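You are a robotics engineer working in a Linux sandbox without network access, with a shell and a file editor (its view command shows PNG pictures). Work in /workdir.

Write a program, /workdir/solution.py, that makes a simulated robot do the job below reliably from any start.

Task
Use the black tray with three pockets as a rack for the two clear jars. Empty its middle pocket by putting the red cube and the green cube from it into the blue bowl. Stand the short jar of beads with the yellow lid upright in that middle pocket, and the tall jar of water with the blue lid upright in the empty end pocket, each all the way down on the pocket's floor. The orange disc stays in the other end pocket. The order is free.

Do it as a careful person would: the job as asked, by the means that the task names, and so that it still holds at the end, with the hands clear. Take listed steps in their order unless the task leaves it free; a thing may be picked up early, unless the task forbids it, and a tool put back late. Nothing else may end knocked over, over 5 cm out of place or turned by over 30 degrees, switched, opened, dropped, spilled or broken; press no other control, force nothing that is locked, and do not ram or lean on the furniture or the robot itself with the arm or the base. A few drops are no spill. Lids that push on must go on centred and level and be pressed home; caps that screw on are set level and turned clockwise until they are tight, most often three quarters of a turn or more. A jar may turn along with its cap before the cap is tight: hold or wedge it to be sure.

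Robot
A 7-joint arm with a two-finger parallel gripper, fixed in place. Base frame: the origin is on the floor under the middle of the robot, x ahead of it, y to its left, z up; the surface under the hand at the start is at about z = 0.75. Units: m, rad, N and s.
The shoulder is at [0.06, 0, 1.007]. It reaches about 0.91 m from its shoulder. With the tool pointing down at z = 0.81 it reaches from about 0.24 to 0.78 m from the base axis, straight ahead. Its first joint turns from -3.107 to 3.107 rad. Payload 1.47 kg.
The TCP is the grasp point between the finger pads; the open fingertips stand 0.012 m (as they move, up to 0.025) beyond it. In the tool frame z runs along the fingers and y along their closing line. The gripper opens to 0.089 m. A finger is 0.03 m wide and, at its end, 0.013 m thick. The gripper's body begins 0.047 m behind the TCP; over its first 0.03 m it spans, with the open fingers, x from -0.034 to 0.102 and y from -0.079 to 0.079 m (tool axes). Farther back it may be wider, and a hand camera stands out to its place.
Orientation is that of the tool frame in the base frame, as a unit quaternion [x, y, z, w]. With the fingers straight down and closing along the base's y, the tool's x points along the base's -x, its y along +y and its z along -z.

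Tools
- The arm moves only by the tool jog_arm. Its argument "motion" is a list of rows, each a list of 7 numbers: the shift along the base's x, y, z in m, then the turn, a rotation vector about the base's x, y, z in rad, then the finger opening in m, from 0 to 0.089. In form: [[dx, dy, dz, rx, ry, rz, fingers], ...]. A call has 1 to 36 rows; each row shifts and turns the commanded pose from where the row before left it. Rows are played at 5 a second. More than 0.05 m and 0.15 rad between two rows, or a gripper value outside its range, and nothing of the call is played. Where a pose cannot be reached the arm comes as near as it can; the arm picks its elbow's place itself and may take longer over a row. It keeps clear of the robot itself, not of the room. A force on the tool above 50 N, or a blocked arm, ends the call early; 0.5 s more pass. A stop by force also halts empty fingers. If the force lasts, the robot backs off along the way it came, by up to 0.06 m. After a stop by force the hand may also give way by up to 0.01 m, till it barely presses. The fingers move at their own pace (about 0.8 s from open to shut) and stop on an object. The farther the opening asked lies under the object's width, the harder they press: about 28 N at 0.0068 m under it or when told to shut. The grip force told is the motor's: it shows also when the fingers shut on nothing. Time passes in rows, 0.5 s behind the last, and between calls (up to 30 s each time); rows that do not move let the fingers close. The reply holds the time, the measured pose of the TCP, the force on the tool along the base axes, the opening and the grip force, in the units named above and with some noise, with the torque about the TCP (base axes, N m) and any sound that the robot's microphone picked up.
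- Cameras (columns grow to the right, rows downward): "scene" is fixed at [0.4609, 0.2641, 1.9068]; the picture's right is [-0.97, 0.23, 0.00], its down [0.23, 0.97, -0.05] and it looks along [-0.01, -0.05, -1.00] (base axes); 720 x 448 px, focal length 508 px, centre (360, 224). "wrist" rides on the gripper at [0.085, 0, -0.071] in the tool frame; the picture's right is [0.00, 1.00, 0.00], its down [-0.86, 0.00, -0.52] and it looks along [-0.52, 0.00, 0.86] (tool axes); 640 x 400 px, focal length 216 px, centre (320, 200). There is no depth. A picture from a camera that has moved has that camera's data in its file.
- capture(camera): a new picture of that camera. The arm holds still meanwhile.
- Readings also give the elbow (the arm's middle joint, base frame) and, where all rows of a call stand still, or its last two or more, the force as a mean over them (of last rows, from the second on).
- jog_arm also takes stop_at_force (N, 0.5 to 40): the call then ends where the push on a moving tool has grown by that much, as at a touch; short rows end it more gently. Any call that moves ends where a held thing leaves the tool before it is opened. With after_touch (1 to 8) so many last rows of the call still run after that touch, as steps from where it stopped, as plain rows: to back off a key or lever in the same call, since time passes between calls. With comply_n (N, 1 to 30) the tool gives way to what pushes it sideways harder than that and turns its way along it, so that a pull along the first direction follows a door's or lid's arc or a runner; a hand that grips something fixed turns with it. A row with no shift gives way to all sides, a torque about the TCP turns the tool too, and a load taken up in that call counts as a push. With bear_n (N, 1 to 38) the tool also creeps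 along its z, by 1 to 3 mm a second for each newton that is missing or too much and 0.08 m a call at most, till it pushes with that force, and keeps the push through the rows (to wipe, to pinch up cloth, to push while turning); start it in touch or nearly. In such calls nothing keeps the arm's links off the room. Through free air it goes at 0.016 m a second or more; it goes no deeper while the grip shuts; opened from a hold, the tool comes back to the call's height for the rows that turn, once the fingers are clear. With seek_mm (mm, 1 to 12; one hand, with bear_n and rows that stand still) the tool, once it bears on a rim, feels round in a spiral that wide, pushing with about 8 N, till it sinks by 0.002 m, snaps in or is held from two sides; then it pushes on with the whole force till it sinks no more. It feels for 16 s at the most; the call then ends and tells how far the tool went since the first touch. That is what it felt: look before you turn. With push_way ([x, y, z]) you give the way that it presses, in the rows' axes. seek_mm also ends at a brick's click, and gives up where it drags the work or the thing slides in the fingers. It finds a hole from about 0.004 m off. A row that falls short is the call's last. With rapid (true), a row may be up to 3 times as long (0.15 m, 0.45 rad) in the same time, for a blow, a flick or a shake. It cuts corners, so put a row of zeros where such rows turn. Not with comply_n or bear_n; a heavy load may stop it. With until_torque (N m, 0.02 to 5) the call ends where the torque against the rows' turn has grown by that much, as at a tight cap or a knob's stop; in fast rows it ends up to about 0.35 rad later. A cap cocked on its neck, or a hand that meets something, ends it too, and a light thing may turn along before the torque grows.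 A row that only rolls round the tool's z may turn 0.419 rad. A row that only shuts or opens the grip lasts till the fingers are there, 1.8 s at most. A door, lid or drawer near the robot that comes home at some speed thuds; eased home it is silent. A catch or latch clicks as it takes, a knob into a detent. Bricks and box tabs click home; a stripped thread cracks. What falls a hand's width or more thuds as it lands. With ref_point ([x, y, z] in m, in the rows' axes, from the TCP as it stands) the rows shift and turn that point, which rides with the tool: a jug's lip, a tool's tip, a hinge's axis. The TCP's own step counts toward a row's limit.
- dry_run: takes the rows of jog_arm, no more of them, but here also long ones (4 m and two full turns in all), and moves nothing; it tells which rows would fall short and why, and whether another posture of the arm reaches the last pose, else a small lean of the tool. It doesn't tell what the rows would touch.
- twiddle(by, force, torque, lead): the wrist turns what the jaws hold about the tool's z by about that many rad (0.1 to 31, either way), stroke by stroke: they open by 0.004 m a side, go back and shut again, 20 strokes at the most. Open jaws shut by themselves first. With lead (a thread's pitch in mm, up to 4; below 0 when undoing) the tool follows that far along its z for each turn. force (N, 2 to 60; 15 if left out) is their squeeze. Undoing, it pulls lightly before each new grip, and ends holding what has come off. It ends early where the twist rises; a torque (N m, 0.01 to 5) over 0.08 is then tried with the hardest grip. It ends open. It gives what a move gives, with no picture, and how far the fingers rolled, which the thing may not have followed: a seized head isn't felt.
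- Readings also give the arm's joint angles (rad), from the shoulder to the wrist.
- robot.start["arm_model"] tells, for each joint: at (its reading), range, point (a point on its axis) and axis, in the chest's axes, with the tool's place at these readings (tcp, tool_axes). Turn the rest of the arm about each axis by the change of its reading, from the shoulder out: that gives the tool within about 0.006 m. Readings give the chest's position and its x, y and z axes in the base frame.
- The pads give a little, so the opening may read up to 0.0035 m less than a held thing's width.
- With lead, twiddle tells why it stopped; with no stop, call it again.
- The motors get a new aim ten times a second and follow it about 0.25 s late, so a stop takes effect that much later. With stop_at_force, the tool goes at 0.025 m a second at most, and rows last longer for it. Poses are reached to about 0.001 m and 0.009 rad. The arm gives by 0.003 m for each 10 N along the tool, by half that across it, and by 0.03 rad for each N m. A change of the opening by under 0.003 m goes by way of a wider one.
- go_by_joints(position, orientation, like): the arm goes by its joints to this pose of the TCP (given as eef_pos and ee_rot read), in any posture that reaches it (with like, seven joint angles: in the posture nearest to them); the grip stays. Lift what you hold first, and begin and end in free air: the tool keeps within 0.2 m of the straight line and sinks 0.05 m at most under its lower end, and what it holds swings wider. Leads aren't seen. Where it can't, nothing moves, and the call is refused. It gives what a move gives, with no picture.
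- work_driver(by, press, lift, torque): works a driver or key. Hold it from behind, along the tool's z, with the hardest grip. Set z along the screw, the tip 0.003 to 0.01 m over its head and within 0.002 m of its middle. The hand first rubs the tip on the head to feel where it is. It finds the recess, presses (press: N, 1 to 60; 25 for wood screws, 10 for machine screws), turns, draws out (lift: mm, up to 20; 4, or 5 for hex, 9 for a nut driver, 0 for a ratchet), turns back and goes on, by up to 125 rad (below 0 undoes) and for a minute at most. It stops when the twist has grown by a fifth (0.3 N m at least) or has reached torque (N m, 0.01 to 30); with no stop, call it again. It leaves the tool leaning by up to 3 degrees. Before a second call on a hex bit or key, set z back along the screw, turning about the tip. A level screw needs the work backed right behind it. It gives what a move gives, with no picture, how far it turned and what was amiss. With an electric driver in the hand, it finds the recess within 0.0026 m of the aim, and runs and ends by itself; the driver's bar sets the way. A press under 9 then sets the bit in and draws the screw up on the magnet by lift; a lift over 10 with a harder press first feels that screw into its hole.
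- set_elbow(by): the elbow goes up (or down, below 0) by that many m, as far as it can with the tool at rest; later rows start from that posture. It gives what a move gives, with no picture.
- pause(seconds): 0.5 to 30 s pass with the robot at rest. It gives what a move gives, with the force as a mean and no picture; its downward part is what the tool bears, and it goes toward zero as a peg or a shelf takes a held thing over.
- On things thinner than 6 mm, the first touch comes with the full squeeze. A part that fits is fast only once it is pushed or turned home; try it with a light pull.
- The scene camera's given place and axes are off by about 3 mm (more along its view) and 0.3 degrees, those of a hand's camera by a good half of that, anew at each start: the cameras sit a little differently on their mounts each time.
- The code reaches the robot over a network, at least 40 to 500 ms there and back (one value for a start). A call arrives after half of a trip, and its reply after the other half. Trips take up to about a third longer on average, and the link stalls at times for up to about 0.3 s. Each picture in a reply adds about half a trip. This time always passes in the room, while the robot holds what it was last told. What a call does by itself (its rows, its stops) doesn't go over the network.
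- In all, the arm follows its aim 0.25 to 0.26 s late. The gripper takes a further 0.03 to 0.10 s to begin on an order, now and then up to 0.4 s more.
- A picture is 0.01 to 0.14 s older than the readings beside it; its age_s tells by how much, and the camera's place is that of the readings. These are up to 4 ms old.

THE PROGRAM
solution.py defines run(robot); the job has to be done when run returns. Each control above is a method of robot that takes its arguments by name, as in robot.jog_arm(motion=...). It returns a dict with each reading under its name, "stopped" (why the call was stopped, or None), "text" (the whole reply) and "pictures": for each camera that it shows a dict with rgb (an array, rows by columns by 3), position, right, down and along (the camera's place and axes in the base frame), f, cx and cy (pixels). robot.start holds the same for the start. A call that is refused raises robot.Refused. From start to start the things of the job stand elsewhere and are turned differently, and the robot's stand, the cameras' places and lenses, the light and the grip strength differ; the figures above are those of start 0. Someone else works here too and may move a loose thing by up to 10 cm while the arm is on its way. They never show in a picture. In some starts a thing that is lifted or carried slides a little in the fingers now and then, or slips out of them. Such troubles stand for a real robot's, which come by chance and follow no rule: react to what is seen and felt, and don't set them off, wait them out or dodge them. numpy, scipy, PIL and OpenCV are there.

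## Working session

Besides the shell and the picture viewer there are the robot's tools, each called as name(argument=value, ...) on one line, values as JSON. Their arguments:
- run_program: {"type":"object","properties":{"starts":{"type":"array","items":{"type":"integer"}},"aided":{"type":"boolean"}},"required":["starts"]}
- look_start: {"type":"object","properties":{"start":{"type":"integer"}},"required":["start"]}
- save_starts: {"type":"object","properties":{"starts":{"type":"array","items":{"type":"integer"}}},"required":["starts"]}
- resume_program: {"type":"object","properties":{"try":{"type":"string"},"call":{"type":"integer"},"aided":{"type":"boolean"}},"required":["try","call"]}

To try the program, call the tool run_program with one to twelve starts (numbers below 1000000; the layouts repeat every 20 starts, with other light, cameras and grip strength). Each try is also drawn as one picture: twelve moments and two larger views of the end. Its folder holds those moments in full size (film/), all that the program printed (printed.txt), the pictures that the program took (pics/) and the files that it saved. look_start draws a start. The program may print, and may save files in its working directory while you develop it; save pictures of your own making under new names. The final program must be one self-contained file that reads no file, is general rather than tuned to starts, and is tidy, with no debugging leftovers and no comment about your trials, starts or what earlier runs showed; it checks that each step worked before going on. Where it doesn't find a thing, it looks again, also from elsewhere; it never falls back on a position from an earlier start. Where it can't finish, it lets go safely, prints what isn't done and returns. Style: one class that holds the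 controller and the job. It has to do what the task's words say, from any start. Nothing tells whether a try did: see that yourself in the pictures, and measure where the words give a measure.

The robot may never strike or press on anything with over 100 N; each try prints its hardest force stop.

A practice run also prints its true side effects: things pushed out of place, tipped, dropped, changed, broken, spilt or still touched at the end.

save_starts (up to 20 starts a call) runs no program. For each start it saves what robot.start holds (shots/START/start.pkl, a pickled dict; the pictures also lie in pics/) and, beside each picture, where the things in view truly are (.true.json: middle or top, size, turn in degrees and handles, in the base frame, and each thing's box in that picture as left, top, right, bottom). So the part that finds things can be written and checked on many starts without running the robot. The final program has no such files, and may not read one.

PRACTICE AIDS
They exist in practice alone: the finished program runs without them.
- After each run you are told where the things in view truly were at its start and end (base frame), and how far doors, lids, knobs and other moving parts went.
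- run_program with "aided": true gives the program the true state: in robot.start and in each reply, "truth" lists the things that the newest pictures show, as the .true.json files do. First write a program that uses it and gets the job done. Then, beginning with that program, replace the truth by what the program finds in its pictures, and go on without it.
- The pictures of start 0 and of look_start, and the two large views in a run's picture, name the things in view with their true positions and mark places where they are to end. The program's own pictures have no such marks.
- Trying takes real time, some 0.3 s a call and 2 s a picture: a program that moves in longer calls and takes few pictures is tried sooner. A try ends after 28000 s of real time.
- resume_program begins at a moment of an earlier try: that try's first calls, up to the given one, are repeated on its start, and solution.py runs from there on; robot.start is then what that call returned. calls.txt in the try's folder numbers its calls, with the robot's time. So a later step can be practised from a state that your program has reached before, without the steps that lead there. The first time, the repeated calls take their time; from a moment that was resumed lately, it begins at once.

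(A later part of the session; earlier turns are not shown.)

run_program(starts=[200,201,202,203,204,205,206,207,208,209,210,211], aided=false)

```text
start 200: the program ran to its end; ended at 169 s after 115 calls; force stops 0; side effects: none; picture: runs/024_start200/film.png
truly, at the start (base frame, m): wooden cube middle [0.525, 0.242, 0.766], turned -45.0 degrees; sample bowl middle [0.502, 0.488, 0.773], turned 0.0 degrees; wooden cube middle [0.493, 0.211, 0.766], turned -45.0 degrees; bead jar middle [0.25, 0.419, 0.796], turned 10.0 degrees; sorting tray middle compartment top [0.509, 0.226, 0.753], turned -45.0 degrees; water jar middle [0.821, 0.0, 0.824], turned -59.0 degrees; sorting tray right compartment top [0.561, 0.174, 0.753], turned -45.0 degrees; disc piece middle [0.457, 0.279, 0.756], turned -45.0 degrees; black sorting tray middle [0.509, 0.226, 0.766], turned -45.0 degrees; bead jar lid middle [0.25, 0.419, 0.839], turned 10.0 degrees; sponge middle [0.636, 0.396, 0.766]; trainer mains plug middle [0.747, 0.314, 0.795], turned -45.0 degrees
truly, at the end (base frame, m): wooden cube middle [0.511, 0.5, 0.769], turned -42.0 degrees; sample bowl middle [0.502, 0.488, 0.773], turned 0.0 degrees; wooden cube middle [0.495, 0.477, 0.769], turned -42.0 degrees; bead jar middle [0.508, 0.227, 0.8], turned -11.0 degrees; water jar middle [0.561, 0.175, 0.828], turned -15.0 degrees; bead jar lid middle [0.508, 0.227, 0.843], turned -11.0 degrees; water jar lid middle [0.561, 0.175, 0.898], turned -15.0 degrees; cleaning cloth middle [0.402, 0.602, 0.763]; sponge middle [0.636, 0.396, 0.766]; disc piece middle [0.457, 0.279, 0.756], turned -45.0 degrees; black sorting tray middle [0.509, 0.226, 0.766], turned -45.0 degrees; trainer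 mains plug middle [0.747, 0.314, 0.795], turned -45.0 degrees; spray bottle middle [0.502, 0.813, 0.885], turned -45.0 degrees
truly, parts that move: left latch lever turns from 0 (shut) to 110 (open) degrees: -0 at the start, -0 to -0 on the way, -0 at the end; carrying handle turns from 0 (shut) to 90 (open) degrees: -0 at the start, -0 to -0 on the way, -0 at the end; left latch loop turns from 0 (shut) to 170 (open) degrees: 0 at the start, 0 to 0 on the way, 0 at the end
Done: both cubes are in the bowl and both jars stand in their pockets.

start 201: the program ran to its end; ended at 189 s after 116 calls; force stops 0; side effects: none; picture: runs/024_start201/film.png
truly, at the start (base frame, m): wooden cube middle [0.312, 0.383, 0.766], turned -45.0 degrees; sample bowl middle [0.472, 0.685, 0.773], turned 140.0 degrees; wooden cube middle [0.281, 0.352, 0.766], turned -45.0 degrees; bead jar middle [0.122, 0.443, 0.796], turned 105.0 degrees; sorting tray middle compartment top [0.297, 0.368, 0.753], turned -45.0 degrees; water jar middle [0.617, 0.096, 0.824], turned 117.0 degrees; sorting tray right compartment top [0.349, 0.315, 0.753], turned -45.0 degrees; bead jar lid middle [0.122, 0.443, 0.839], turned 105.0 degrees; disc piece middle [0.245, 0.42, 0.756], turned -45.0 degrees; black sorting tray middle [0.297, 0.368, 0.766], turned -45.0 degrees
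truly, at the end (base frame, m): wooden cube middle [0.481, 0.697, 0.769], turned -22.0 degrees; sample bowl middle [0.472, 0.685, 0.773], turned 139.0 degrees; wooden cube middle [0.463, 0.674, 0.769], turned -30.0 degrees; bead jar middle [0.296, 0.367, 0.8], turned 68.0 degrees; water jar middle [0.345, 0.313, 0.828], turned 152.0 degrees; sponge middle [0.424, 0.538, 0.766]; trainer mains plug middle [0.534, 0.456, 0.795], turned -45.0 degrees; top right parts cabinet drawer middle [0.655, 0.956, 0.958], slid to 0.0 (shut 0.0, open 0.125); water jar lid middle [0.345, 0.313, 0.898], turned 152.0 degrees; bead jar lid middle [0.296, 0.367, 0.843], turned 68.0 degrees; spray bottle middle [0.29, 0.955, 0.885], turned -45.0 degrees; middle right parts cabinet drawer middle [0.655, 0.956, 0.871], slid to 0.0 (shut 0.0, open 0.125); cleaning cloth middle [0.189, 0.743, 0.763]
truly, parts that move: left latch lever turns from 0 (shut) to 110 (open) degrees: -0 at the start, -0 to -0 on the way, -0 at the end; carrying handle turns from 0 (shut) to 90 (open) degrees: -0 at the start, -0 to -0 on the way, -0 at the end; ribbon cable turns from -70 (shut) to 70 (open) degrees: 0 at the start, 0 to 0 on the way, 0 at the end; left latch loop turns from 0 (shut) to 170 (open) degrees: 0 at the start, 0 to 0 on the way, 0 at the end; top right parts cabinet drawer slides from 0 (shut) to 125 (open) mm: 0 at the start, 0 to 0 on the way, 0 at the end; middle right parts cabinet drawer slides from 0 (shut) to 125 (open) mm: 0 at the start, 0 to 0 on the way, 0 at the end; bottom right parts cabinet drawer slides from 0 (shut) to 125 (open) mm: 0 at the start, 0 to 0 on the way, 0 at the end; plant leaves turns from -30 (shut) to 30 (open) degrees: -1 at the start, -1 to -1 on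 the way, -1 at the end
Done: both cubes are in the bowl and both jars stand in their pockets.

start 202: the program ran to its end; ended at 192 s after 127 calls; force stops 0; side effects: none; picture: runs/024_start202/film.png
truly, at the start (base frame, m): wooden cube middle [0.277, -0.489, 0.766], turned -135.0 degrees; sample bowl middle [0.61, -0.663, 0.773], turned 11.0 degrees; wooden cube middle [0.246, -0.458, 0.766], turned -135.0 degrees; bead jar middle [0.497, -0.173, 0.796], turned -175.0 degrees; sorting tray middle compartment top [0.262, -0.474, 0.753], turned -135.0 degrees; water jar middle [0.052, -0.713, 0.824], turned 121.0 degrees; sorting tray right compartment top [0.209, -0.526, 0.753], turned -135.0 degrees; water jar lid middle [0.052, -0.713, 0.894], turned 121.0 degrees; black sorting tray middle [0.262, -0.474, 0.766], turned -135.0 degrees
truly, at the end (base frame, m): wooden cube middle [0.616, -0.682, 0.773], turned -158.0 degrees; sample bowl middle [0.61, -0.663, 0.773], turned 11.0 degrees; wooden cube middle [0.603, -0.657, 0.769], turned -156.0 degrees; bead jar middle [0.261, -0.471, 0.8], turned 161.0 degrees; sorting tray middle compartment top [0.262, -0.474, 0.753], turned -135.0 degrees; water jar middle [0.21, -0.526, 0.828], turned 166.0 degrees; sponge middle [0.431, -0.601, 0.766]; trainer mains plug middle [0.349, -0.711, 0.795], turned -135.0 degrees; water jar lid middle [0.21, -0.526, 0.898], turned 166.0 degrees; bead jar lid middle [0.261, -0.471, 0.843], turned 161.0 degrees; cleaning cloth middle [0.637, -0.366, 0.763]; spray bottle middle [0.849, -0.467, 0.885], turned -135.0 degrees; top right parts cabinet drawer middle [0.85, -0.832, 0.958], slid to 0.0 (shut 0.0, open 0.125); disc piece middle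 [0.314, -0.422, 0.756], turned -135.0 degrees; middle right parts cabinet drawer middle [0.85, -0.832, 0.871], slid to 0.0 (shut 0.0, open 0.125); black sorting tray middle [0.262, -0.474, 0.766], turned -135.0 degrees
truly, parts that move: left latch lever turns from 0 (shut) to 110 (open) degrees: -0 at the start, -0 to -0 on the way, -0 at the end; left latch loop turns from 0 (shut) to 170 (open) degrees: 0 at the start, 0 to 0 on the way, 0 at the end; top right parts cabinet drawer slides from 0 (shut) to 125 (open) mm: 0 at the start, 0 to 0 on the way, 0 at the end; middle right parts cabinet drawer slides from 0 (shut) to 125 (open) mm: 0 at the start, 0 to 0 on the way, 0 at the end; middle middle parts cabinet drawer slides from 0 (shut) to 125 (open) mm: 0 at the start, 0 to 0 on the way, 0 at the end; bottom right parts cabinet drawer slides from 0 (shut) to 125 (open) mm: 0 at the start, 0 to 0 on the way, 0 at the end; bottom middle parts cabinet drawer slides from 0 (shut) to 125 (open) mm: 0 at the start, 0 to 0 on the way, 0 at the end
Trouble: the fingers did not shut on the green cube.
Done: both cubes are in the bowl and both jars stand in their pockets.

start 203: the program ran to its end; ended at 175 s after 118 calls; force stops 0; side effects: none; picture: runs/024_start203/film.png
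truly, at the start (base frame, m): wooden cube middle [0.56, 0.207, 0.766], turned -45.0 degrees; sample bowl middle [0.71, 0.501, 0.773], turned 54.0 degrees; wooden cube middle [0.529, 0.176, 0.766], turned -45.0 degrees; bead jar middle [0.29, 0.408, 0.796], turned -117.0 degrees; sorting tray middle compartment top [0.544, 0.191, 0.753], turned -45.0 degrees; water jar middle [0.73, 0.104, 0.824], turned 109.0 degrees; sorting tray right compartment top [0.596, 0.139, 0.753], turned -45.0 degrees; bead jar lid middle [0.29, 0.408, 0.839], turned -117.0 degrees
truly, at the end (base frame, m): wooden cube middle [0.701, 0.494, 0.769], turned -58.0 degrees; sample bowl middle [0.71, 0.501, 0.773], turned 54.0 degrees; wooden cube middle [0.721, 0.518, 0.773], turned -53.0 degrees; bead jar middle [0.544, 0.191, 0.8], turned -133.0 degrees; sorting tray middle compartment top [0.544, 0.191, 0.753], turned -45.0 degrees; water jar middle [0.597, 0.14, 0.828], turned 148.0 degrees; sponge middle [0.672, 0.361, 0.766]; trainer mains plug middle [0.782, 0.279, 0.795], turned -45.0 degrees; water jar lid middle [0.597, 0.14, 0.898], turned 148.0 degrees; spray bottle trigger middle [0.511, 0.804, 0.975], turned to -0.0 degrees (shut 0.0, open 20.0); bead jar lid middle [0.544, 0.191, 0.843], turned -133.0 degrees; cleaning cloth middle [0.437, 0.566, 0.763]; spray bottle middle [0.537, 0.778, 0.885], turned -45.0 degrees; top right parts cabinet drawer middle [0.902, 0.779, 0.958], slid to 0.0 (shut 0.0, open 0.125); disc piece middle [0.493, 0.244, 0.756], turned -45.0 degrees; middle right parts cabinet drawer middle [0.902, 0.779, 0.871], slid to 0.0 (shut 0.0, open 0.125)
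truly, parts that move: left latch lever turns from 0 (shut) to 110 (open) degrees: -0 at the start, -0 to -0 on the way, -0 at the end; left latch loop turns from 0 (shut) to 170 (open) degrees: 0 at the start, 0 to 0 on the way, 0 at the end; spray bottle trigger turns from 0 (shut) to 20 (open) degrees: -0 at the start, -0 to -0 on the way, -0 at the end; top right parts cabinet drawer slides from 0 (shut) to 125 (open) mm: 0 at the start, 0 to 0 on the way, 0 at the end; middle right parts cabinet drawer slides from 0 (shut) to 125 (open) mm: 0 at the start, 0 to 0 on the way, 0 at the end; bottom right parts cabinet drawer slides from 0 (shut) to 125 (open) mm: 0 at the start, 0 to 0 on the way, 0 at the end
Done: both cubes are in the bowl and both jars stand in their pockets.

start 204: the program ran to its end; ended at 209 s after 116 calls; force stops 0; side effects: none; picture: runs/024_start204/film.png
truly, at the start (base frame, m): wooden cube middle [0.56, 0.277, 0.766], turned -45.0 degrees; sample bowl middle [0.594, 0.673, 0.773], turned -104.0 degrees; wooden cube middle [0.529, 0.246, 0.766], turned -45.0 degrees; bead jar middle [0.204, 0.552, 0.796], turned 34.0 degrees; sorting tray middle compartment top [0.544, 0.262, 0.753], turned -45.0 degrees; water jar middle [0.881, 0.006, 0.824], turned 75.0 degrees; sorting tray right compartment top [0.596, 0.209, 0.753], turned -45.0 degrees; bead jar lid middle [0.204, 0.552, 0.839], turned 34.0 degrees; disc piece middle [0.493, 0.314, 0.756], turned -45.0 degrees; cleaning cloth middle [0.437, 0.637, 0.763]
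truly, at the end (base frame, m): wooden cube middle [0.585, 0.662, 0.769], turned -26.0 degrees; sample bowl middle [0.595, 0.673, 0.773], turned -104.0 degrees; wooden cube middle [0.599, 0.684, 0.769], turned -25.0 degrees; bead jar middle [0.544, 0.262, 0.8], turned 3.0 degrees; water jar middle [0.593, 0.209, 0.828], turned 119.0 degrees; spray bottle trigger middle [0.511, 0.875, 0.975], turned to -0.0 degrees (shut 0.0, open 20.0); cleaning cloth middle [0.437, 0.637, 0.763]; spray bottle middle [0.537, 0.849, 0.885], turned -45.0 degrees; sponge middle [0.672, 0.432, 0.766]; bead jar lid middle [0.544, 0.262, 0.843], turned 3.0 degrees; disc piece middle [0.493, 0.314, 0.756], turned -45.0 degrees; water jar lid middle [0.593, 0.209, 0.898], turned 119.0 degrees; trainer mains plug middle [0.782, 0.35, 0.795], turned -45.0 degrees
truly, parts that move: ribbon cable turns from -70 (shut) to 70 (open) degrees: 0 at the start, 0 to 0 on the way, 0 at the end; ribbon cable turns from -70 (shut) to 70 (open) degrees: -0 at the start, -0 to -0 on the way, -0 at the end; ribbon cable turns from -70 (shut) to 70 (open) degrees: 0 at the start, 0 to 0 on the way, 0 at the end; left latch lever turns from 0 (shut) to 110 (open) degrees: -0 at the start, -0 to -0 on the way, -0 at the end; left latch loop turns from 0 (shut) to 170 (open) degrees: 0 at the start, 0 to 0 on the way, 0 at the end; carrying handle turns from 0 (shut) to 90 (open) degrees: -0 at the start, -0 to -0 on the way, -0 at the end; bottom right parts cabinet drawer slides from 0 (shut) to 125 (open) mm: 0 at the start, 0 to 0 on the way, 0 at the end; bottom middle parts cabinet drawer slides from 0 (shut) to 125 (open) mm: 0 at the start, 0 to 0 on the way, 0 at the end
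Done: both cubes are in the bowl and both jars stand in their pockets.

start 205: the program ran to its end; ended at 175 s after 117 calls; force stops 0; side effects: none; picture: runs/024_start205/film.png
truly, at the start (base frame, m): wooden cube middle [0.489, 0.277, 0.766], turned -45.0 degrees; sample bowl middle [0.522, 0.605, 0.773], turned -151.0 degrees; wooden cube middle [0.458, 0.246, 0.766], turned -45.0 degrees; bead jar middle [0.24, 0.366, 0.796], turned 175.0 degrees; sorting tray middle compartment top [0.474, 0.262, 0.753], turned -45.0 degrees; water jar middle [0.676, -0.083, 0.824], turned -97.0 degrees; sorting tray right compartment top [0.525, 0.209, 0.753], turned -45.0 degrees; black sorting tray middle [0.474, 0.262, 0.766], turned -45.0 degrees; disc piece middle [0.422, 0.314, 0.756], turned -45.0 degrees; bead jar lid middle [0.24, 0.366, 0.839], turned 175.0 degrees; water jar lid middle [0.676, -0.083, 0.894], turned -97.0 degrees; trainer mains plug middle [0.711, 0.35, 0.795], turned -45.0 degrees; sponge middle [0.601, 0.432, 0.766]
truly, at the end (base frame, m): wooden cube middle [0.532, 0.619, 0.769], turned -34.0 degrees; sample bowl middle [0.523, 0.606, 0.773], turned -151.0 degrees; wooden cube middle [0.512, 0.594, 0.769], turned -41.0 degrees; bead jar middle [0.473, 0.263, 0.8], turned 155.0 degrees; sorting tray middle compartment top [0.474, 0.262, 0.753], turned -45.0 degrees; water jar middle [0.524, 0.209, 0.828], turned -45.0 degrees; sorting tray right compartment top [0.526, 0.209, 0.753], turned -45.0 degrees; spray bottle trigger middle [0.44, 0.875, 0.975], turned to -0.0 degrees (shut 0.0, open 20.0); cleaning cloth middle [0.366, 0.637, 0.763]; spray bottle middle [0.466, 0.849, 0.885], turned -45.0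 degrees; sponge middle [0.601, 0.432, 0.766]; bead jar lid middle [0.473, 0.263, 0.843], turned 155.0 degrees; water jar lid middle [0.524, 0.209, 0.898], turned -45.0 degrees; trainer mains plug middle [0.711, 0.35, 0.795], turned -45.0 degrees; disc piece middle [0.422, 0.314, 0.756], turned -45.0 degrees
truly, parts that move: left latch loop turns from 0 (shut) to 170 (open) degrees: 0 at the start, 0 to 0 on the way, 0 at the end; middle left parts cabinet drawer slides from 0 (shut) to 125 (open) mm: 0 at the start, 0 to 0 on the way, 0 at the end; bottom left parts cabinet drawer slides from 0 (shut) to 125 (open) mm: 0 at the start, 0 to 0 on the way, 0 at the end; top left parts cabinet drawer slides from 0 (shut) to 125 (open) mm: 0 at the start, 0 to 0 on the way, 0 at the end; left latch lever turns from 0 (shut) to 110 (open) degrees: -0 at the start, -0 to -0 on the way, -0 at the end; spray bottle trigger turns from 0 (shut) to 20 (open) degrees: -0 at the start, -0 to -0 on the way, -0 at the end
Done: both cubes are in the bowl and both jars stand in their pockets.

start 206: the program ran to its end; ended at 187 s after 120 calls; force stops 0; side effects: none; picture: runs/024_start206/film.png
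truly, at the start (base frame, m): wooden cube middle [0.525, 0.171, 0.766], turned -45.0 degrees; sample bowl middle [0.713, 0.45, 0.773], turned 37.0 degrees; wooden cube middle [0.493, 0.14, 0.766], turned -45.0 degrees; bead jar middle [0.352, 0.161, 0.796], turned -95.0 degrees; sorting tray middle compartment top [0.509, 0.156, 0.753], turned -45.0 degrees; water jar middle [0.749, -0.21, 0.824], turned -17.0 degrees; sorting tray right compartment top [0.561, 0.103, 0.753], turned -45.0 degrees; water jar lid middle [0.749, -0.21, 0.894], turned -17.0 degrees; bead jar lid middle [0.352, 0.161, 0.839], turned -95.0 degrees
truly, at the end (base frame, m): wooden cube middle [0.725, 0.459, 0.769], turned -55.0 degrees; sample bowl middle [0.713, 0.45, 0.773], turned 36.0 degrees; wooden cube middle [0.702, 0.443, 0.769], turned -49.0 degrees; bead jar middle [0.509, 0.156, 0.8], turned -80.0 degrees; sorting tray middle compartment top [0.508, 0.157, 0.753], turned -45.0 degrees; water jar middle [0.559, 0.105, 0.828], turned 44.0 degrees; sorting tray right compartment top [0.56, 0.104, 0.753], turned -45.0 degrees; sponge middle [0.636, 0.326, 0.766]; trainer mains plug middle [0.747, 0.244, 0.795], turned -45.0 degrees; top right parts cabinet drawer middle [0.867, 0.744, 0.958], slid to 0.0 (shut 0.0, open 0.125); water jar lid middle [0.559, 0.105, 0.898], turned 44.0 degrees; bead jar lid middle [0.509, 0.156, 0.843], turned -80.0 degrees; middle right parts cabinet drawer middle [0.867, 0.744, 0.871], slid to 0.0 (shut 0.0, open 0.125); top middle parts cabinet drawer middle [0.78, 0.83, 0.958], slid to 0.0 (shut 0.0, open 0.125); spray bottle middle [0.502, 0.743, 0.885], turned -45.0 degrees; cleaning cloth middle [0.402, 0.531, 0.763]
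truly, parts that move: left latch lever turns from 0 (shut) to 110 (open) degrees: -0 at the start, -0 to -0 on the way, -0 at the end; left latch loop turns from 0 (shut) to 170 (open) degrees: 0 at the start, 0 to 0 on the way, 0 at the end; top right parts cabinet drawer slides from 0 (shut) to 125 (open) mm: 0 at the start, 0 to 0 on the way, 0 at the end; middle right parts cabinet drawer slides from 0 (shut) to 125 (open) mm: 0 at the start, 0 to 0 on the way, 0 at the end; bottom right parts cabinet drawer slides from 0 (shut) to 125 (open) mm: 0 at the start, 0 to 0 on the way, 0 at the end; top middle parts cabinet drawer slides from 0 (shut) to 125 (open) mm: 0 at the start, 0 to 0 on the way, 0 at the end
Done: both cubes are in the bowl and both jars stand in their pockets.

start 207: the program ran to its end; ended at 202 s after 114 calls; force stops 0; side effects: none; picture: runs/024_start207/film.png
truly, at the start (base frame, m): wooden cube middle [0.489, 0.207, 0.766], turned -45.0 degrees; sample bowl middle [0.554, 0.552, 0.773], turned 133.0 degrees; wooden cube middle [0.458, 0.176, 0.766], turned -45.0 degrees; bead jar middle [0.176, 0.393, 0.796], turned -40.0 degrees; sorting tray middle compartment top [0.474, 0.191, 0.753], turned -45.0 degrees; water jar middle [0.757, -0.132, 0.824], turned 126.0 degrees; sorting tray right compartment top [0.526, 0.139, 0.753], turned -45.0 degrees; bead jar lid middle [0.176, 0.393, 0.839], turned -40.0 degrees; cleaning cloth middle [0.366, 0.566, 0.763]; disc piece middle [0.422, 0.244, 0.756], turned -45.0 degrees; black sorting tray middle [0.474, 0.191, 0.766], turned -45.0 degrees; sponge middle [0.601, 0.361, 0.766]; spray bottle trigger middle [0.44, 0.804, 0.975], turned to -0.0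 degrees (shut 0.0, open 20.0)
truly, at the end (base frame, m): wooden cube middle [0.562, 0.561, 0.769], turned -48.0 degrees; sample bowl middle [0.554, 0.552, 0.773], turned 133.0 degrees; wooden cube middle [0.542, 0.538, 0.773], turned -46.0 degrees; bead jar middle [0.474, 0.192, 0.8], turned -68.0 degrees; sorting tray middle compartment top [0.474, 0.191, 0.753], turned -45.0 degrees; water jar middle [0.525, 0.139, 0.828], turned -178.0 degrees; sorting tray right compartment top [0.526, 0.139, 0.753], turned -45.0 degrees; spray bottle trigger middle [0.44, 0.804, 0.975], turned to -0.0 degrees (shut 0.0, open 20.0); spray bottle middle [0.466, 0.778, 0.885], turned -45.0 degrees; cleaning cloth middle [0.366, 0.566, 0.763]; sponge middle [0.601, 0.361, 0.766]; bead jar lid middle [0.474, 0.192, 0.843], turned -68.0 degrees; top right parts cabinet drawer middle [0.832, 0.779, 0.958], slid to 0.0 (shut 0.0, open 0.125); trainer mains plug middle [0.711, 0.279, 0.795], turned -45.0 degrees; top middle parts cabinet drawer middle [0.745, 0.866, 0.958], slid to 0.0 (shut 0.0, open 0.125); water jar lid middle [0.525, 0.139, 0.898], turned -178.0 degrees
truly, parts that move: spray bottle trigger turns from 0 (shut) to 20 (open) degrees: -0 at the start, -0 to -0 on the way, -0 at the end; left latch lever turns from 0 (shut) to 110 (open) degrees: -0 at the start, -0 to -0 on the way, -0 at the end; left latch loop turns from 0 (shut) to 170 (open) degrees: 0 at the start, 0 to 0 on the way, 0 at the end; carrying handle turns from 0 (shut) to 90 (open) degrees: -0 at the start, -0 to -0 on the way, -0 at the end; top right parts cabinet drawer slides from 0 (shut) to 125 (open) mm: 0 at the start, 0 to 0 on the way, 0 at the end; top middle parts cabinet drawer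 slides from 0 (shut) to 125 (open) mm: 0 at the start, 0 to 0 on the way, 0 at the end; middle right parts cabinet drawer slides from 0 (shut) to 125 (open) mm: 0 at the start, 0 to 0 on the way, 0 at the end; bottom right parts cabinet drawer slides from 0 (shut) to 125 (open) mm: 0 at the start, 0 to 0 on the way, 0 at the end
Done: both cubes are in the bowl and both jars stand in their pockets.

start 208: the program ran to its end; ended at 184 s after 115 calls; force stops 0; side effects: none; picture: runs/024_start208/film.png
truly, at the start (base frame, m): wooden cube middle [0.595, 0.242, 0.766], turned -45.0 degrees; sample bowl middle [0.543, 0.544, 0.775], turned -2.0 degrees; wooden cube middle [0.564, 0.211, 0.766], turned -45.0 degrees; bead jar middle [0.324, 0.365, 0.796], turned -22.0 degrees; sorting tray middle compartment top [0.58, 0.227, 0.753], turned -45.0 degrees; water jar middle [0.873, 0.096, 0.824], turned 33.0 degrees; sorting tray right compartment top [0.632, 0.174, 0.753], turned -45.0 degrees; bead jar lid middle [0.324, 0.365, 0.839], turned -22.0 degrees; disc piece middle [0.528, 0.279, 0.756], turned -45.0 degrees; black sorting tray middle [0.58, 0.227, 0.766], turned -45.0 degrees
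truly, at the end (base frame, m): wooden cube middle [0.558, 0.556, 0.773], turned -42.0 degrees; sample bowl middle [0.544, 0.545, 0.775], turned -2.0 degrees; wooden cube middle [0.542, 0.534, 0.777], turned -43.0 degrees; bead jar middle [0.578, 0.225, 0.8], turned -30.0 degrees; water jar middle [0.628, 0.168, 0.828], turned 66.0 degrees; sorting tray right compartment top [0.632, 0.174, 0.753], turned -45.0 degrees; cleaning cloth middle [0.473, 0.602, 0.763]; bead jar lid middle [0.578, 0.225, 0.843], turned -30.0 degrees; spray bottle middle [0.572, 0.813, 0.885], turned -45.0 degrees; sponge middle [0.707, 0.396, 0.766]; disc piece middle [0.528, 0.279, 0.756], turned -45.0 degrees; water jar lid middle [0.628, 0.168, 0.898], turned 66.0 degrees; black sorting tray middle [0.58, 0.227, 0.766], turned -45.0 degrees
truly, parts that move: left latch lever turns from 0 (shut) to 110 (open) degrees: -0 at the start, -0 to -0 on the way, -0 at the end; ribbon cable turns from -70 (shut) to 70 (open) degrees: 0 at the start, 0 to 0 on the way, 0 at the end; left latch loop turns from 0 (shut) to 170 (open) degrees: 0 at the start, 0 to 0 on the way, 0 at the end
Done: both cubes are in the bowl and both jars stand in their pockets.

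start 209: the program ran to its end; ended at 188 s after 119 calls; force stops 0; side effects: none; picture: runs/024_start209/film.png
truly, at the start (base frame, m): wooden cube middle [0.525, 0.171, 0.766], turned -45.0 degrees; sample bowl middle [0.452, 0.41, 0.773], turned 68.0 degrees; wooden cube middle [0.493, 0.14, 0.766], turned -45.0 degrees; bead jar middle [0.539, 0.27, 0.796], turned 21.0 degrees; sorting tray middle compartment top [0.509, 0.156, 0.753], turned -45.0 degrees; water jar middle [0.746, 0.082, 0.824], turned 102.0 degrees; sorting tray right compartment top [0.561, 0.103, 0.753], turned -45.0 degrees; bead jar lid middle [0.539, 0.27, 0.839], turned 21.0 degrees; disc piece middle [0.457, 0.208, 0.756], turned -45.0 degrees; black sorting tray middle [0.509, 0.156, 0.766], turned -45.0 degrees; cleaning cloth middle [0.402, 0.531, 0.763]; sponge middle [0.636, 0.326, 0.766]; trainer mains plug middle [0.747, 0.244, 0.795], turned -45.0 degrees; water jar lid middle [0.746, 0.082, 0.894], turned 102.0 degrees
truly, at the end (base frame, m): wooden cube middle [0.46, 0.418, 0.77], turned -44.0 degrees; sample bowl middle [0.45, 0.41, 0.773], turned 67.0 degrees; wooden cube middle [0.439, 0.399, 0.769], turned -45.0 degrees; bead jar middle [0.509, 0.156, 0.8], turned 37.0 degrees; water jar middle [0.56, 0.104, 0.828], turned 139.0 degrees; sorting tray right compartment top [0.561, 0.103, 0.753], turned -45.0 degrees; bead jar lid middle [0.509, 0.156, 0.843], turned 37.0 degrees; cleaning cloth middle [0.402, 0.531, 0.763]; water jar lid middle [0.56, 0.104, 0.898], turned 139.0 degrees; disc piece middle [0.457, 0.208, 0.756], turned -45.0 degrees; sponge middle [0.636, 0.326, 0.766]; black sorting tray middle [0.509, 0.156,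 0.766], turned -45.0 degrees; spray bottle middle [0.502, 0.743, 0.885], turned -45.0 degrees; trainer mains plug middle [0.747, 0.244, 0.795], turned -45.0 degrees
truly, parts that move: left latch lever turns from 0 (shut) to 110 (open) degrees: -0 at the start, -0 to -0 on the way, -0 at the end; left latch loop turns from 0 (shut) to 170 (open) degrees: 0 at the start, 0 to 0 on the way, 0 at the end
Done: both cubes are in the bowl and both jars stand in their pockets.

start 210: the program ran to its end; ended at 174 s after 116 calls; force stops 0; side effects: none; picture: runs/024_start210/film.png
truly, at the start (base frame, m): wooden cube middle [0.489, 0.277, 0.766], turned -45.0 degrees; sample bowl middle [0.352, 0.64, 0.774], turned -127.0 degrees; wooden cube middle [0.458, 0.246, 0.766], turned -45.0 degrees; bead jar middle [0.132, 0.561, 0.796], turned 138.0 degrees; sorting tray middle compartment top [0.474, 0.262, 0.753], turned -45.0 degrees; water jar middle [0.607, 0.013, 0.824], turned 120.0 degrees; sorting tray right compartment top [0.525, 0.209, 0.753], turned -45.0 degrees; bead jar lid middle [0.132, 0.561, 0.839], turned 138.0 degrees; disc piece middle [0.422, 0.314, 0.756], turned -45.0 degrees; black sorting tray middle [0.474, 0.262, 0.766], turned -45.0 degrees; cleaning cloth middle [0.37, 0.637, 0.763]
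truly, at the end (base frame, m): wooden cube middle [0.357, 0.645, 0.782], turned -16.0 degrees; sample bowl middle [0.354, 0.639, 0.773], turned -127.0 degrees; wooden cube middle [0.33, 0.618, 0.785], turned -38.0 degrees; bead jar middle [0.475, 0.263, 0.8], turned 100.0 degrees; water jar middle [0.523, 0.207, 0.828], turned 163.0 degrees; cleaning cloth middle [0.371, 0.636, 0.762]; spray bottle middle [0.466, 0.849, 0.885], turned -45.0 degrees; bead jar lid middle [0.475, 0.263, 0.843], turned 100.0 degrees; disc piece middle [0.422, 0.314, 0.756], turned -45.0 degrees; sponge middle [0.601, 0.432, 0.766]
Done: both cubes are in the bowl and both jars stand in their pockets.

start 211: the program ran to its end; ended at 181 s after 116 calls; force stops 0; side effects: none; picture: runs/024_start211/film.png
truly, at the start (base frame, m): wooden cube middle [0.454, 0.242, 0.766], turned -45.0 degrees; sample bowl middle [0.457, 0.625, 0.773], turned -135.0 degrees; wooden cube middle [0.423, 0.211, 0.766], turned -45.0 degrees; bead jar middle [0.233, 0.46, 0.796], turned 72.0 degrees; sorting tray middle compartment top [0.438, 0.226, 0.753], turned -45.0 degrees; water jar middle [0.593, 0.006, 0.824], turned -98.0 degrees; sorting tray right compartment top [0.49, 0.174, 0.753], turned -45.0 degrees; disc piece middle [0.387, 0.279, 0.756], turned -45.0 degrees; black sorting tray middle [0.438, 0.226, 0.766], turned -45.0 degrees; bead jar lid middle [0.233, 0.46, 0.839], turned 72.0 degrees; water jar lid middle [0.593, 0.006, 0.894], turned -98.0 degrees; sponge middle [0.566, 0.396, 0.766]; trainer mains plug middle [0.676, 0.314, 0.795], turned -45.0 degrees
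truly, at the end (base frame, m): wooden cube middle [0.464, 0.637, 0.769], turned -33.0 degrees; sample bowl middle [0.457, 0.625, 0.773], turned -135.0 degrees; wooden cube middle [0.451, 0.614, 0.769], turned -30.0 degrees; bead jar middle [0.435, 0.226, 0.8], turned 52.0 degrees; water jar middle [0.488, 0.174, 0.828], turned -54.0 degrees; spray bottle trigger middle [0.405, 0.839, 0.975], turned to -0.0 degrees (shut 0.0, open 20.0); spray bottle middle [0.431, 0.813, 0.885], turned -45.0 degrees; cleaning cloth middle [0.331, 0.602, 0.763]; sponge middle [0.566, 0.396, 0.766]; bead jar lid middle [0.435, 0.226, 0.843], turned 52.0 degrees
truly, parts that move: middle left parts cabinet drawer slides from 0 (shut) to 125 (open) mm: 0 at the start, 0 to 0 on the way, 0 at the end; bottom right parts cabinet drawer slides from 0 (shut) to 125 (open) mm: 0 at the start, 0 to 0 on the way, 0 at the end; bottom left parts cabinet drawer slides from 0 (shut) to 125 (open) mm: 0 at the start, 0 to 0 on the way, 0 at the end; spray bottle trigger turns from 0 (shut) to 20 (open) degrees: -0 at the start, -0 to -0 on the way, -0 at the end
Done: both cubes are in the bowl and both jars stand in their pockets.
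```

View /workdir/runs/024_start210/film.png

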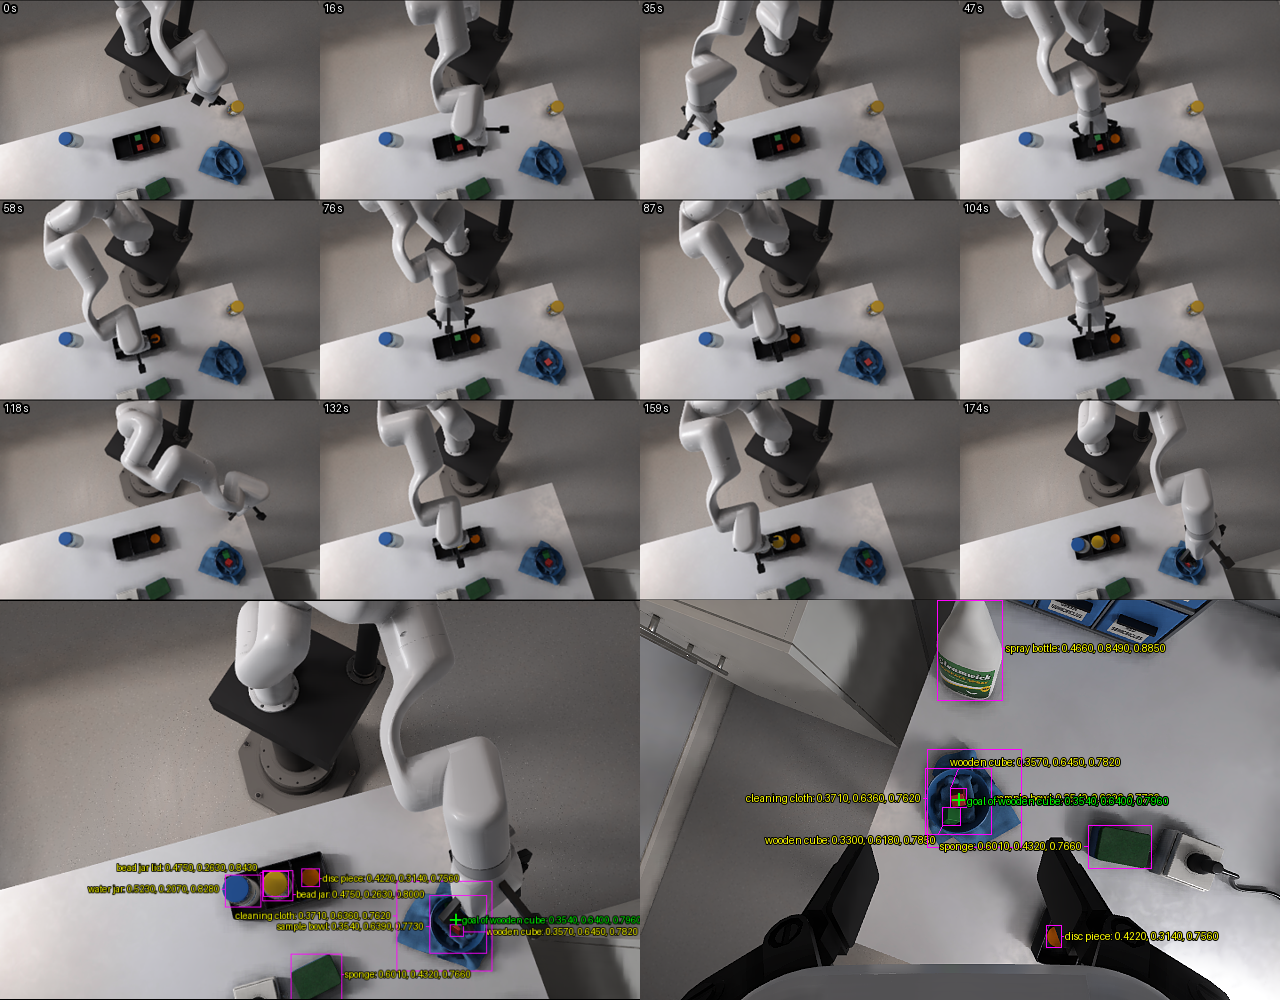

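View /workdir/runs/024_start202/film.png

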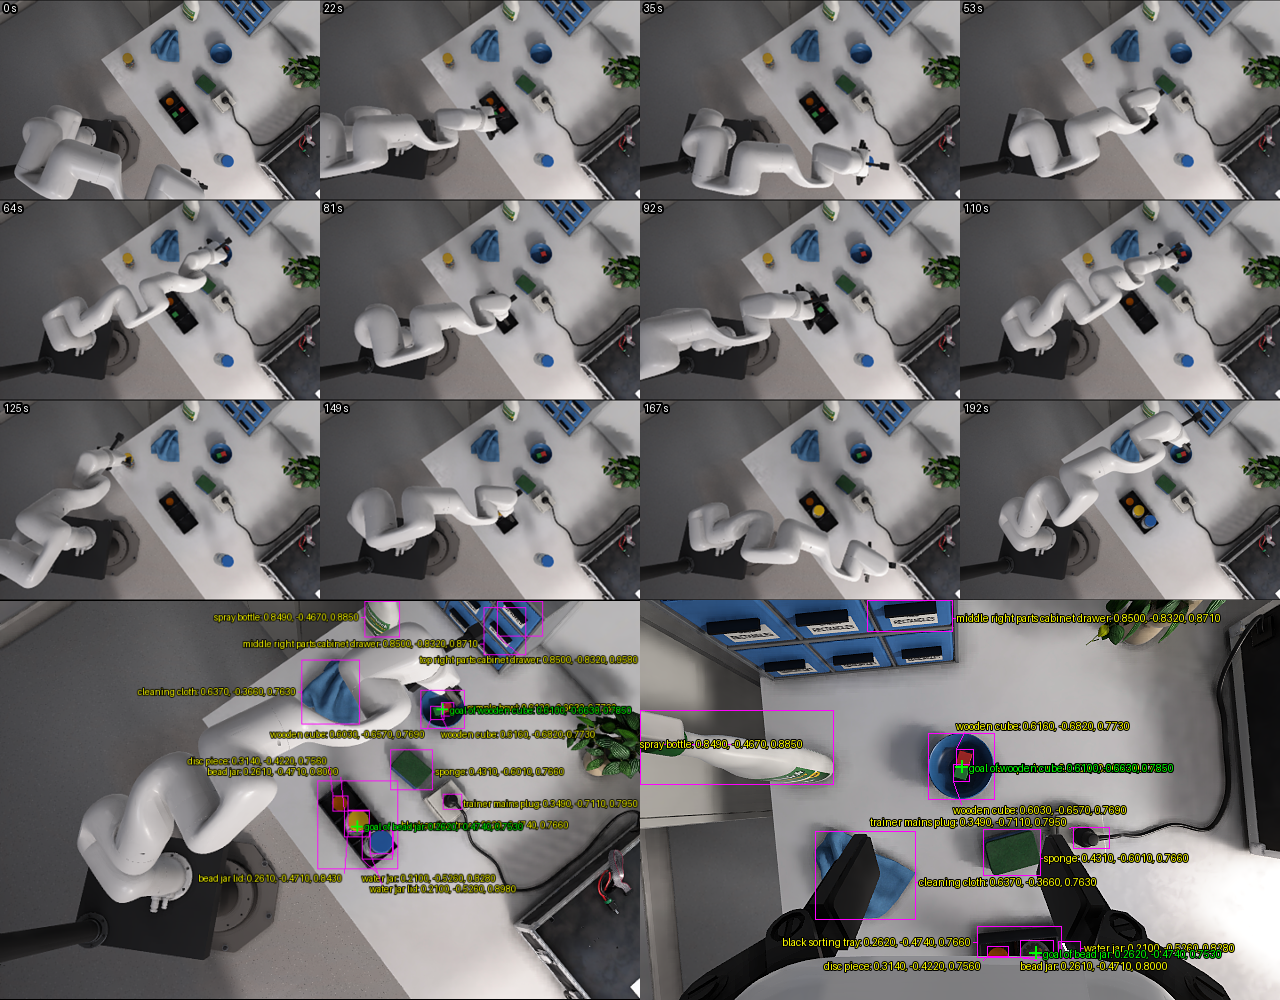

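```bash
cd /workdir; ls runs/024_start210 runs/024_start210/pics runs/024_start210/film | head -90; sed -n 1,200p runs/024_start202/calls.txt | cut -c1-150 | sed -n 35,75p
```

```text
runs/024_start210:
calls.txt
film
film.png
pics
printed.txt
solution.py

runs/024_start210/film:
00_0s.png
01_16s.png
02_35s.png
03_47s.png
04_58s.png
05_76s.png
06_87s.png
07_104s.png
08_118s.png
09_132s.png
10_159s.png
11_174s.png

runs/024_start210/pics:
000_scene.json
000_scene.png
000_wrist.json
000_wrist.png
004_wrist.json
004_wrist.png
006_wrist.json
006_wrist.png
009_wrist.json
009_wrist.png
011_wrist.json
011_wrist.png
014_wrist.json
014_wrist.png
016_wrist.json
016_wrist.png
020_wrist.json
020_wrist.png
024_wrist.json
024_wrist.png
028_wrist.json
028_wrist.png
030_wrist.json
030_wrist.png
033_wrist.json
033_wrist.png
036_wrist.json
036_wrist.png
044_wrist.json
044_wrist.png
054_wrist.json
054_wrist.png
057_wrist.json
057_wrist.png
060_wrist.json
060_wrist.png
068_wrist.json
068_wrist.png
077_wrist.json
077_wrist.png
080_wrist.json
080_wrist.png
082_wrist.json
082_wrist.png
086_wrist.json
086_wrist.png
089_wrist.json
089_wrist.png
095_wrist.json
095_wrist.png
105_wrist.json
105_wrist.png
107_wrist.json
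107_wrist.png
111_wrist.json
111_wrist.png
114_wrist.json
114_wrist.png
117_wrist.json
117_wrist.png
122_wrist.json
122_wrist.png
132_wrist.json
132_wrist.png
135_wrist.json
135_wrist.png
138_wrist.json
35 63.0 s capture
36 64.3 s jog_arm
37 66.6 s jog_arm
38 67.6 s jog_arm
39 68.8 s jog_arm
40 70.1 s jog_arm
41 71.9 s jog_arm
42 72.0 s capture
43 75.4 s jog_arm
44 75.5 s capture
45 78.4 s jog_arm
46 79.8 s jog_arm
47 79.9 s capture
48 81.1 s jog_arm
49 83.9 s jog_arm
50 85.1 s jog_arm
51 86.3 s jog_arm
52 88.9 s jog_arm
53 90.1 s go_by_joints
54 92.1 s jog_arm
55 93.9 s jog_arm
56 94.0 s capture
57 96.8 s jog_arm
58 98.2 s jog_arm
59 98.3 s capture
60 99.9 s jog_arm
61 102.7 s jog_arm
62 103.9 s jog_arm
63 105.2 s jog_arm
64 109.5 s jog_arm
65 109.6 s capture
66 110.8 s jog_arm
67 113.1 s jog_arm
68 114.0 s jog_arm
69 115.2 s jog_arm
70 116.5 s jog_arm
71 118.2 s jog_arm
72 118.3 s capture
73 121.8 s jog_arm
74 121.9 s capture
75 125.2 s jog_arm
```

```bash
cd /workdir && ls runs/024_start202/pics | grep png | tr '\n' ' '; ls runs/024_start210/pics | grep png | tail -3; python3 - <<'E'
import cv2,glob,numpy as np
a=sorted(glob.glob('runs/024_start202/pics/*_wrist.png')); b=sorted(glob.glob('runs/024_start210/pics/*_wrist.png'))
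ims=[a[15],a[16],a[17],b[-1]]
out=[]
for p in ims:
    im=cv2.imread(p); cv2.putText(im,p[5:],(5,15),0,0.5,(0,255,255),1); out.append(im)
cv2.imwrite('dev/s.png',np.vstack([np.hstack(out[:2]),np.hstack(out[2:])]))
E
```

```text
000_scene.png 000_wrist.png 004_wrist.png 006_wrist.png 009_wrist.png 011_wrist.png 014_wrist.png 016_wrist.png 020_wrist.png 024_wrist.png 028_wrist.png 030_wrist.png 033_wrist.png 036_wrist.png 044_wrist.png 053_wrist.png 056_wrist.png 059_wrist.png 071_wrist.png 075_wrist.png 083_wrist.png 091_wrist.png 093_wrist.png 096_wrist.png 099_wrist.png 103_wrist.png 109_wrist.png 119_wrist.png 121_wrist.png 125_wrist.png 128_wrist.png 131_wrist.png 136_wrist.png 146_wrist.png 149_wrist.png 152_wrist.png 135_wrist.png
138_wrist.png
140_wrist.png
```

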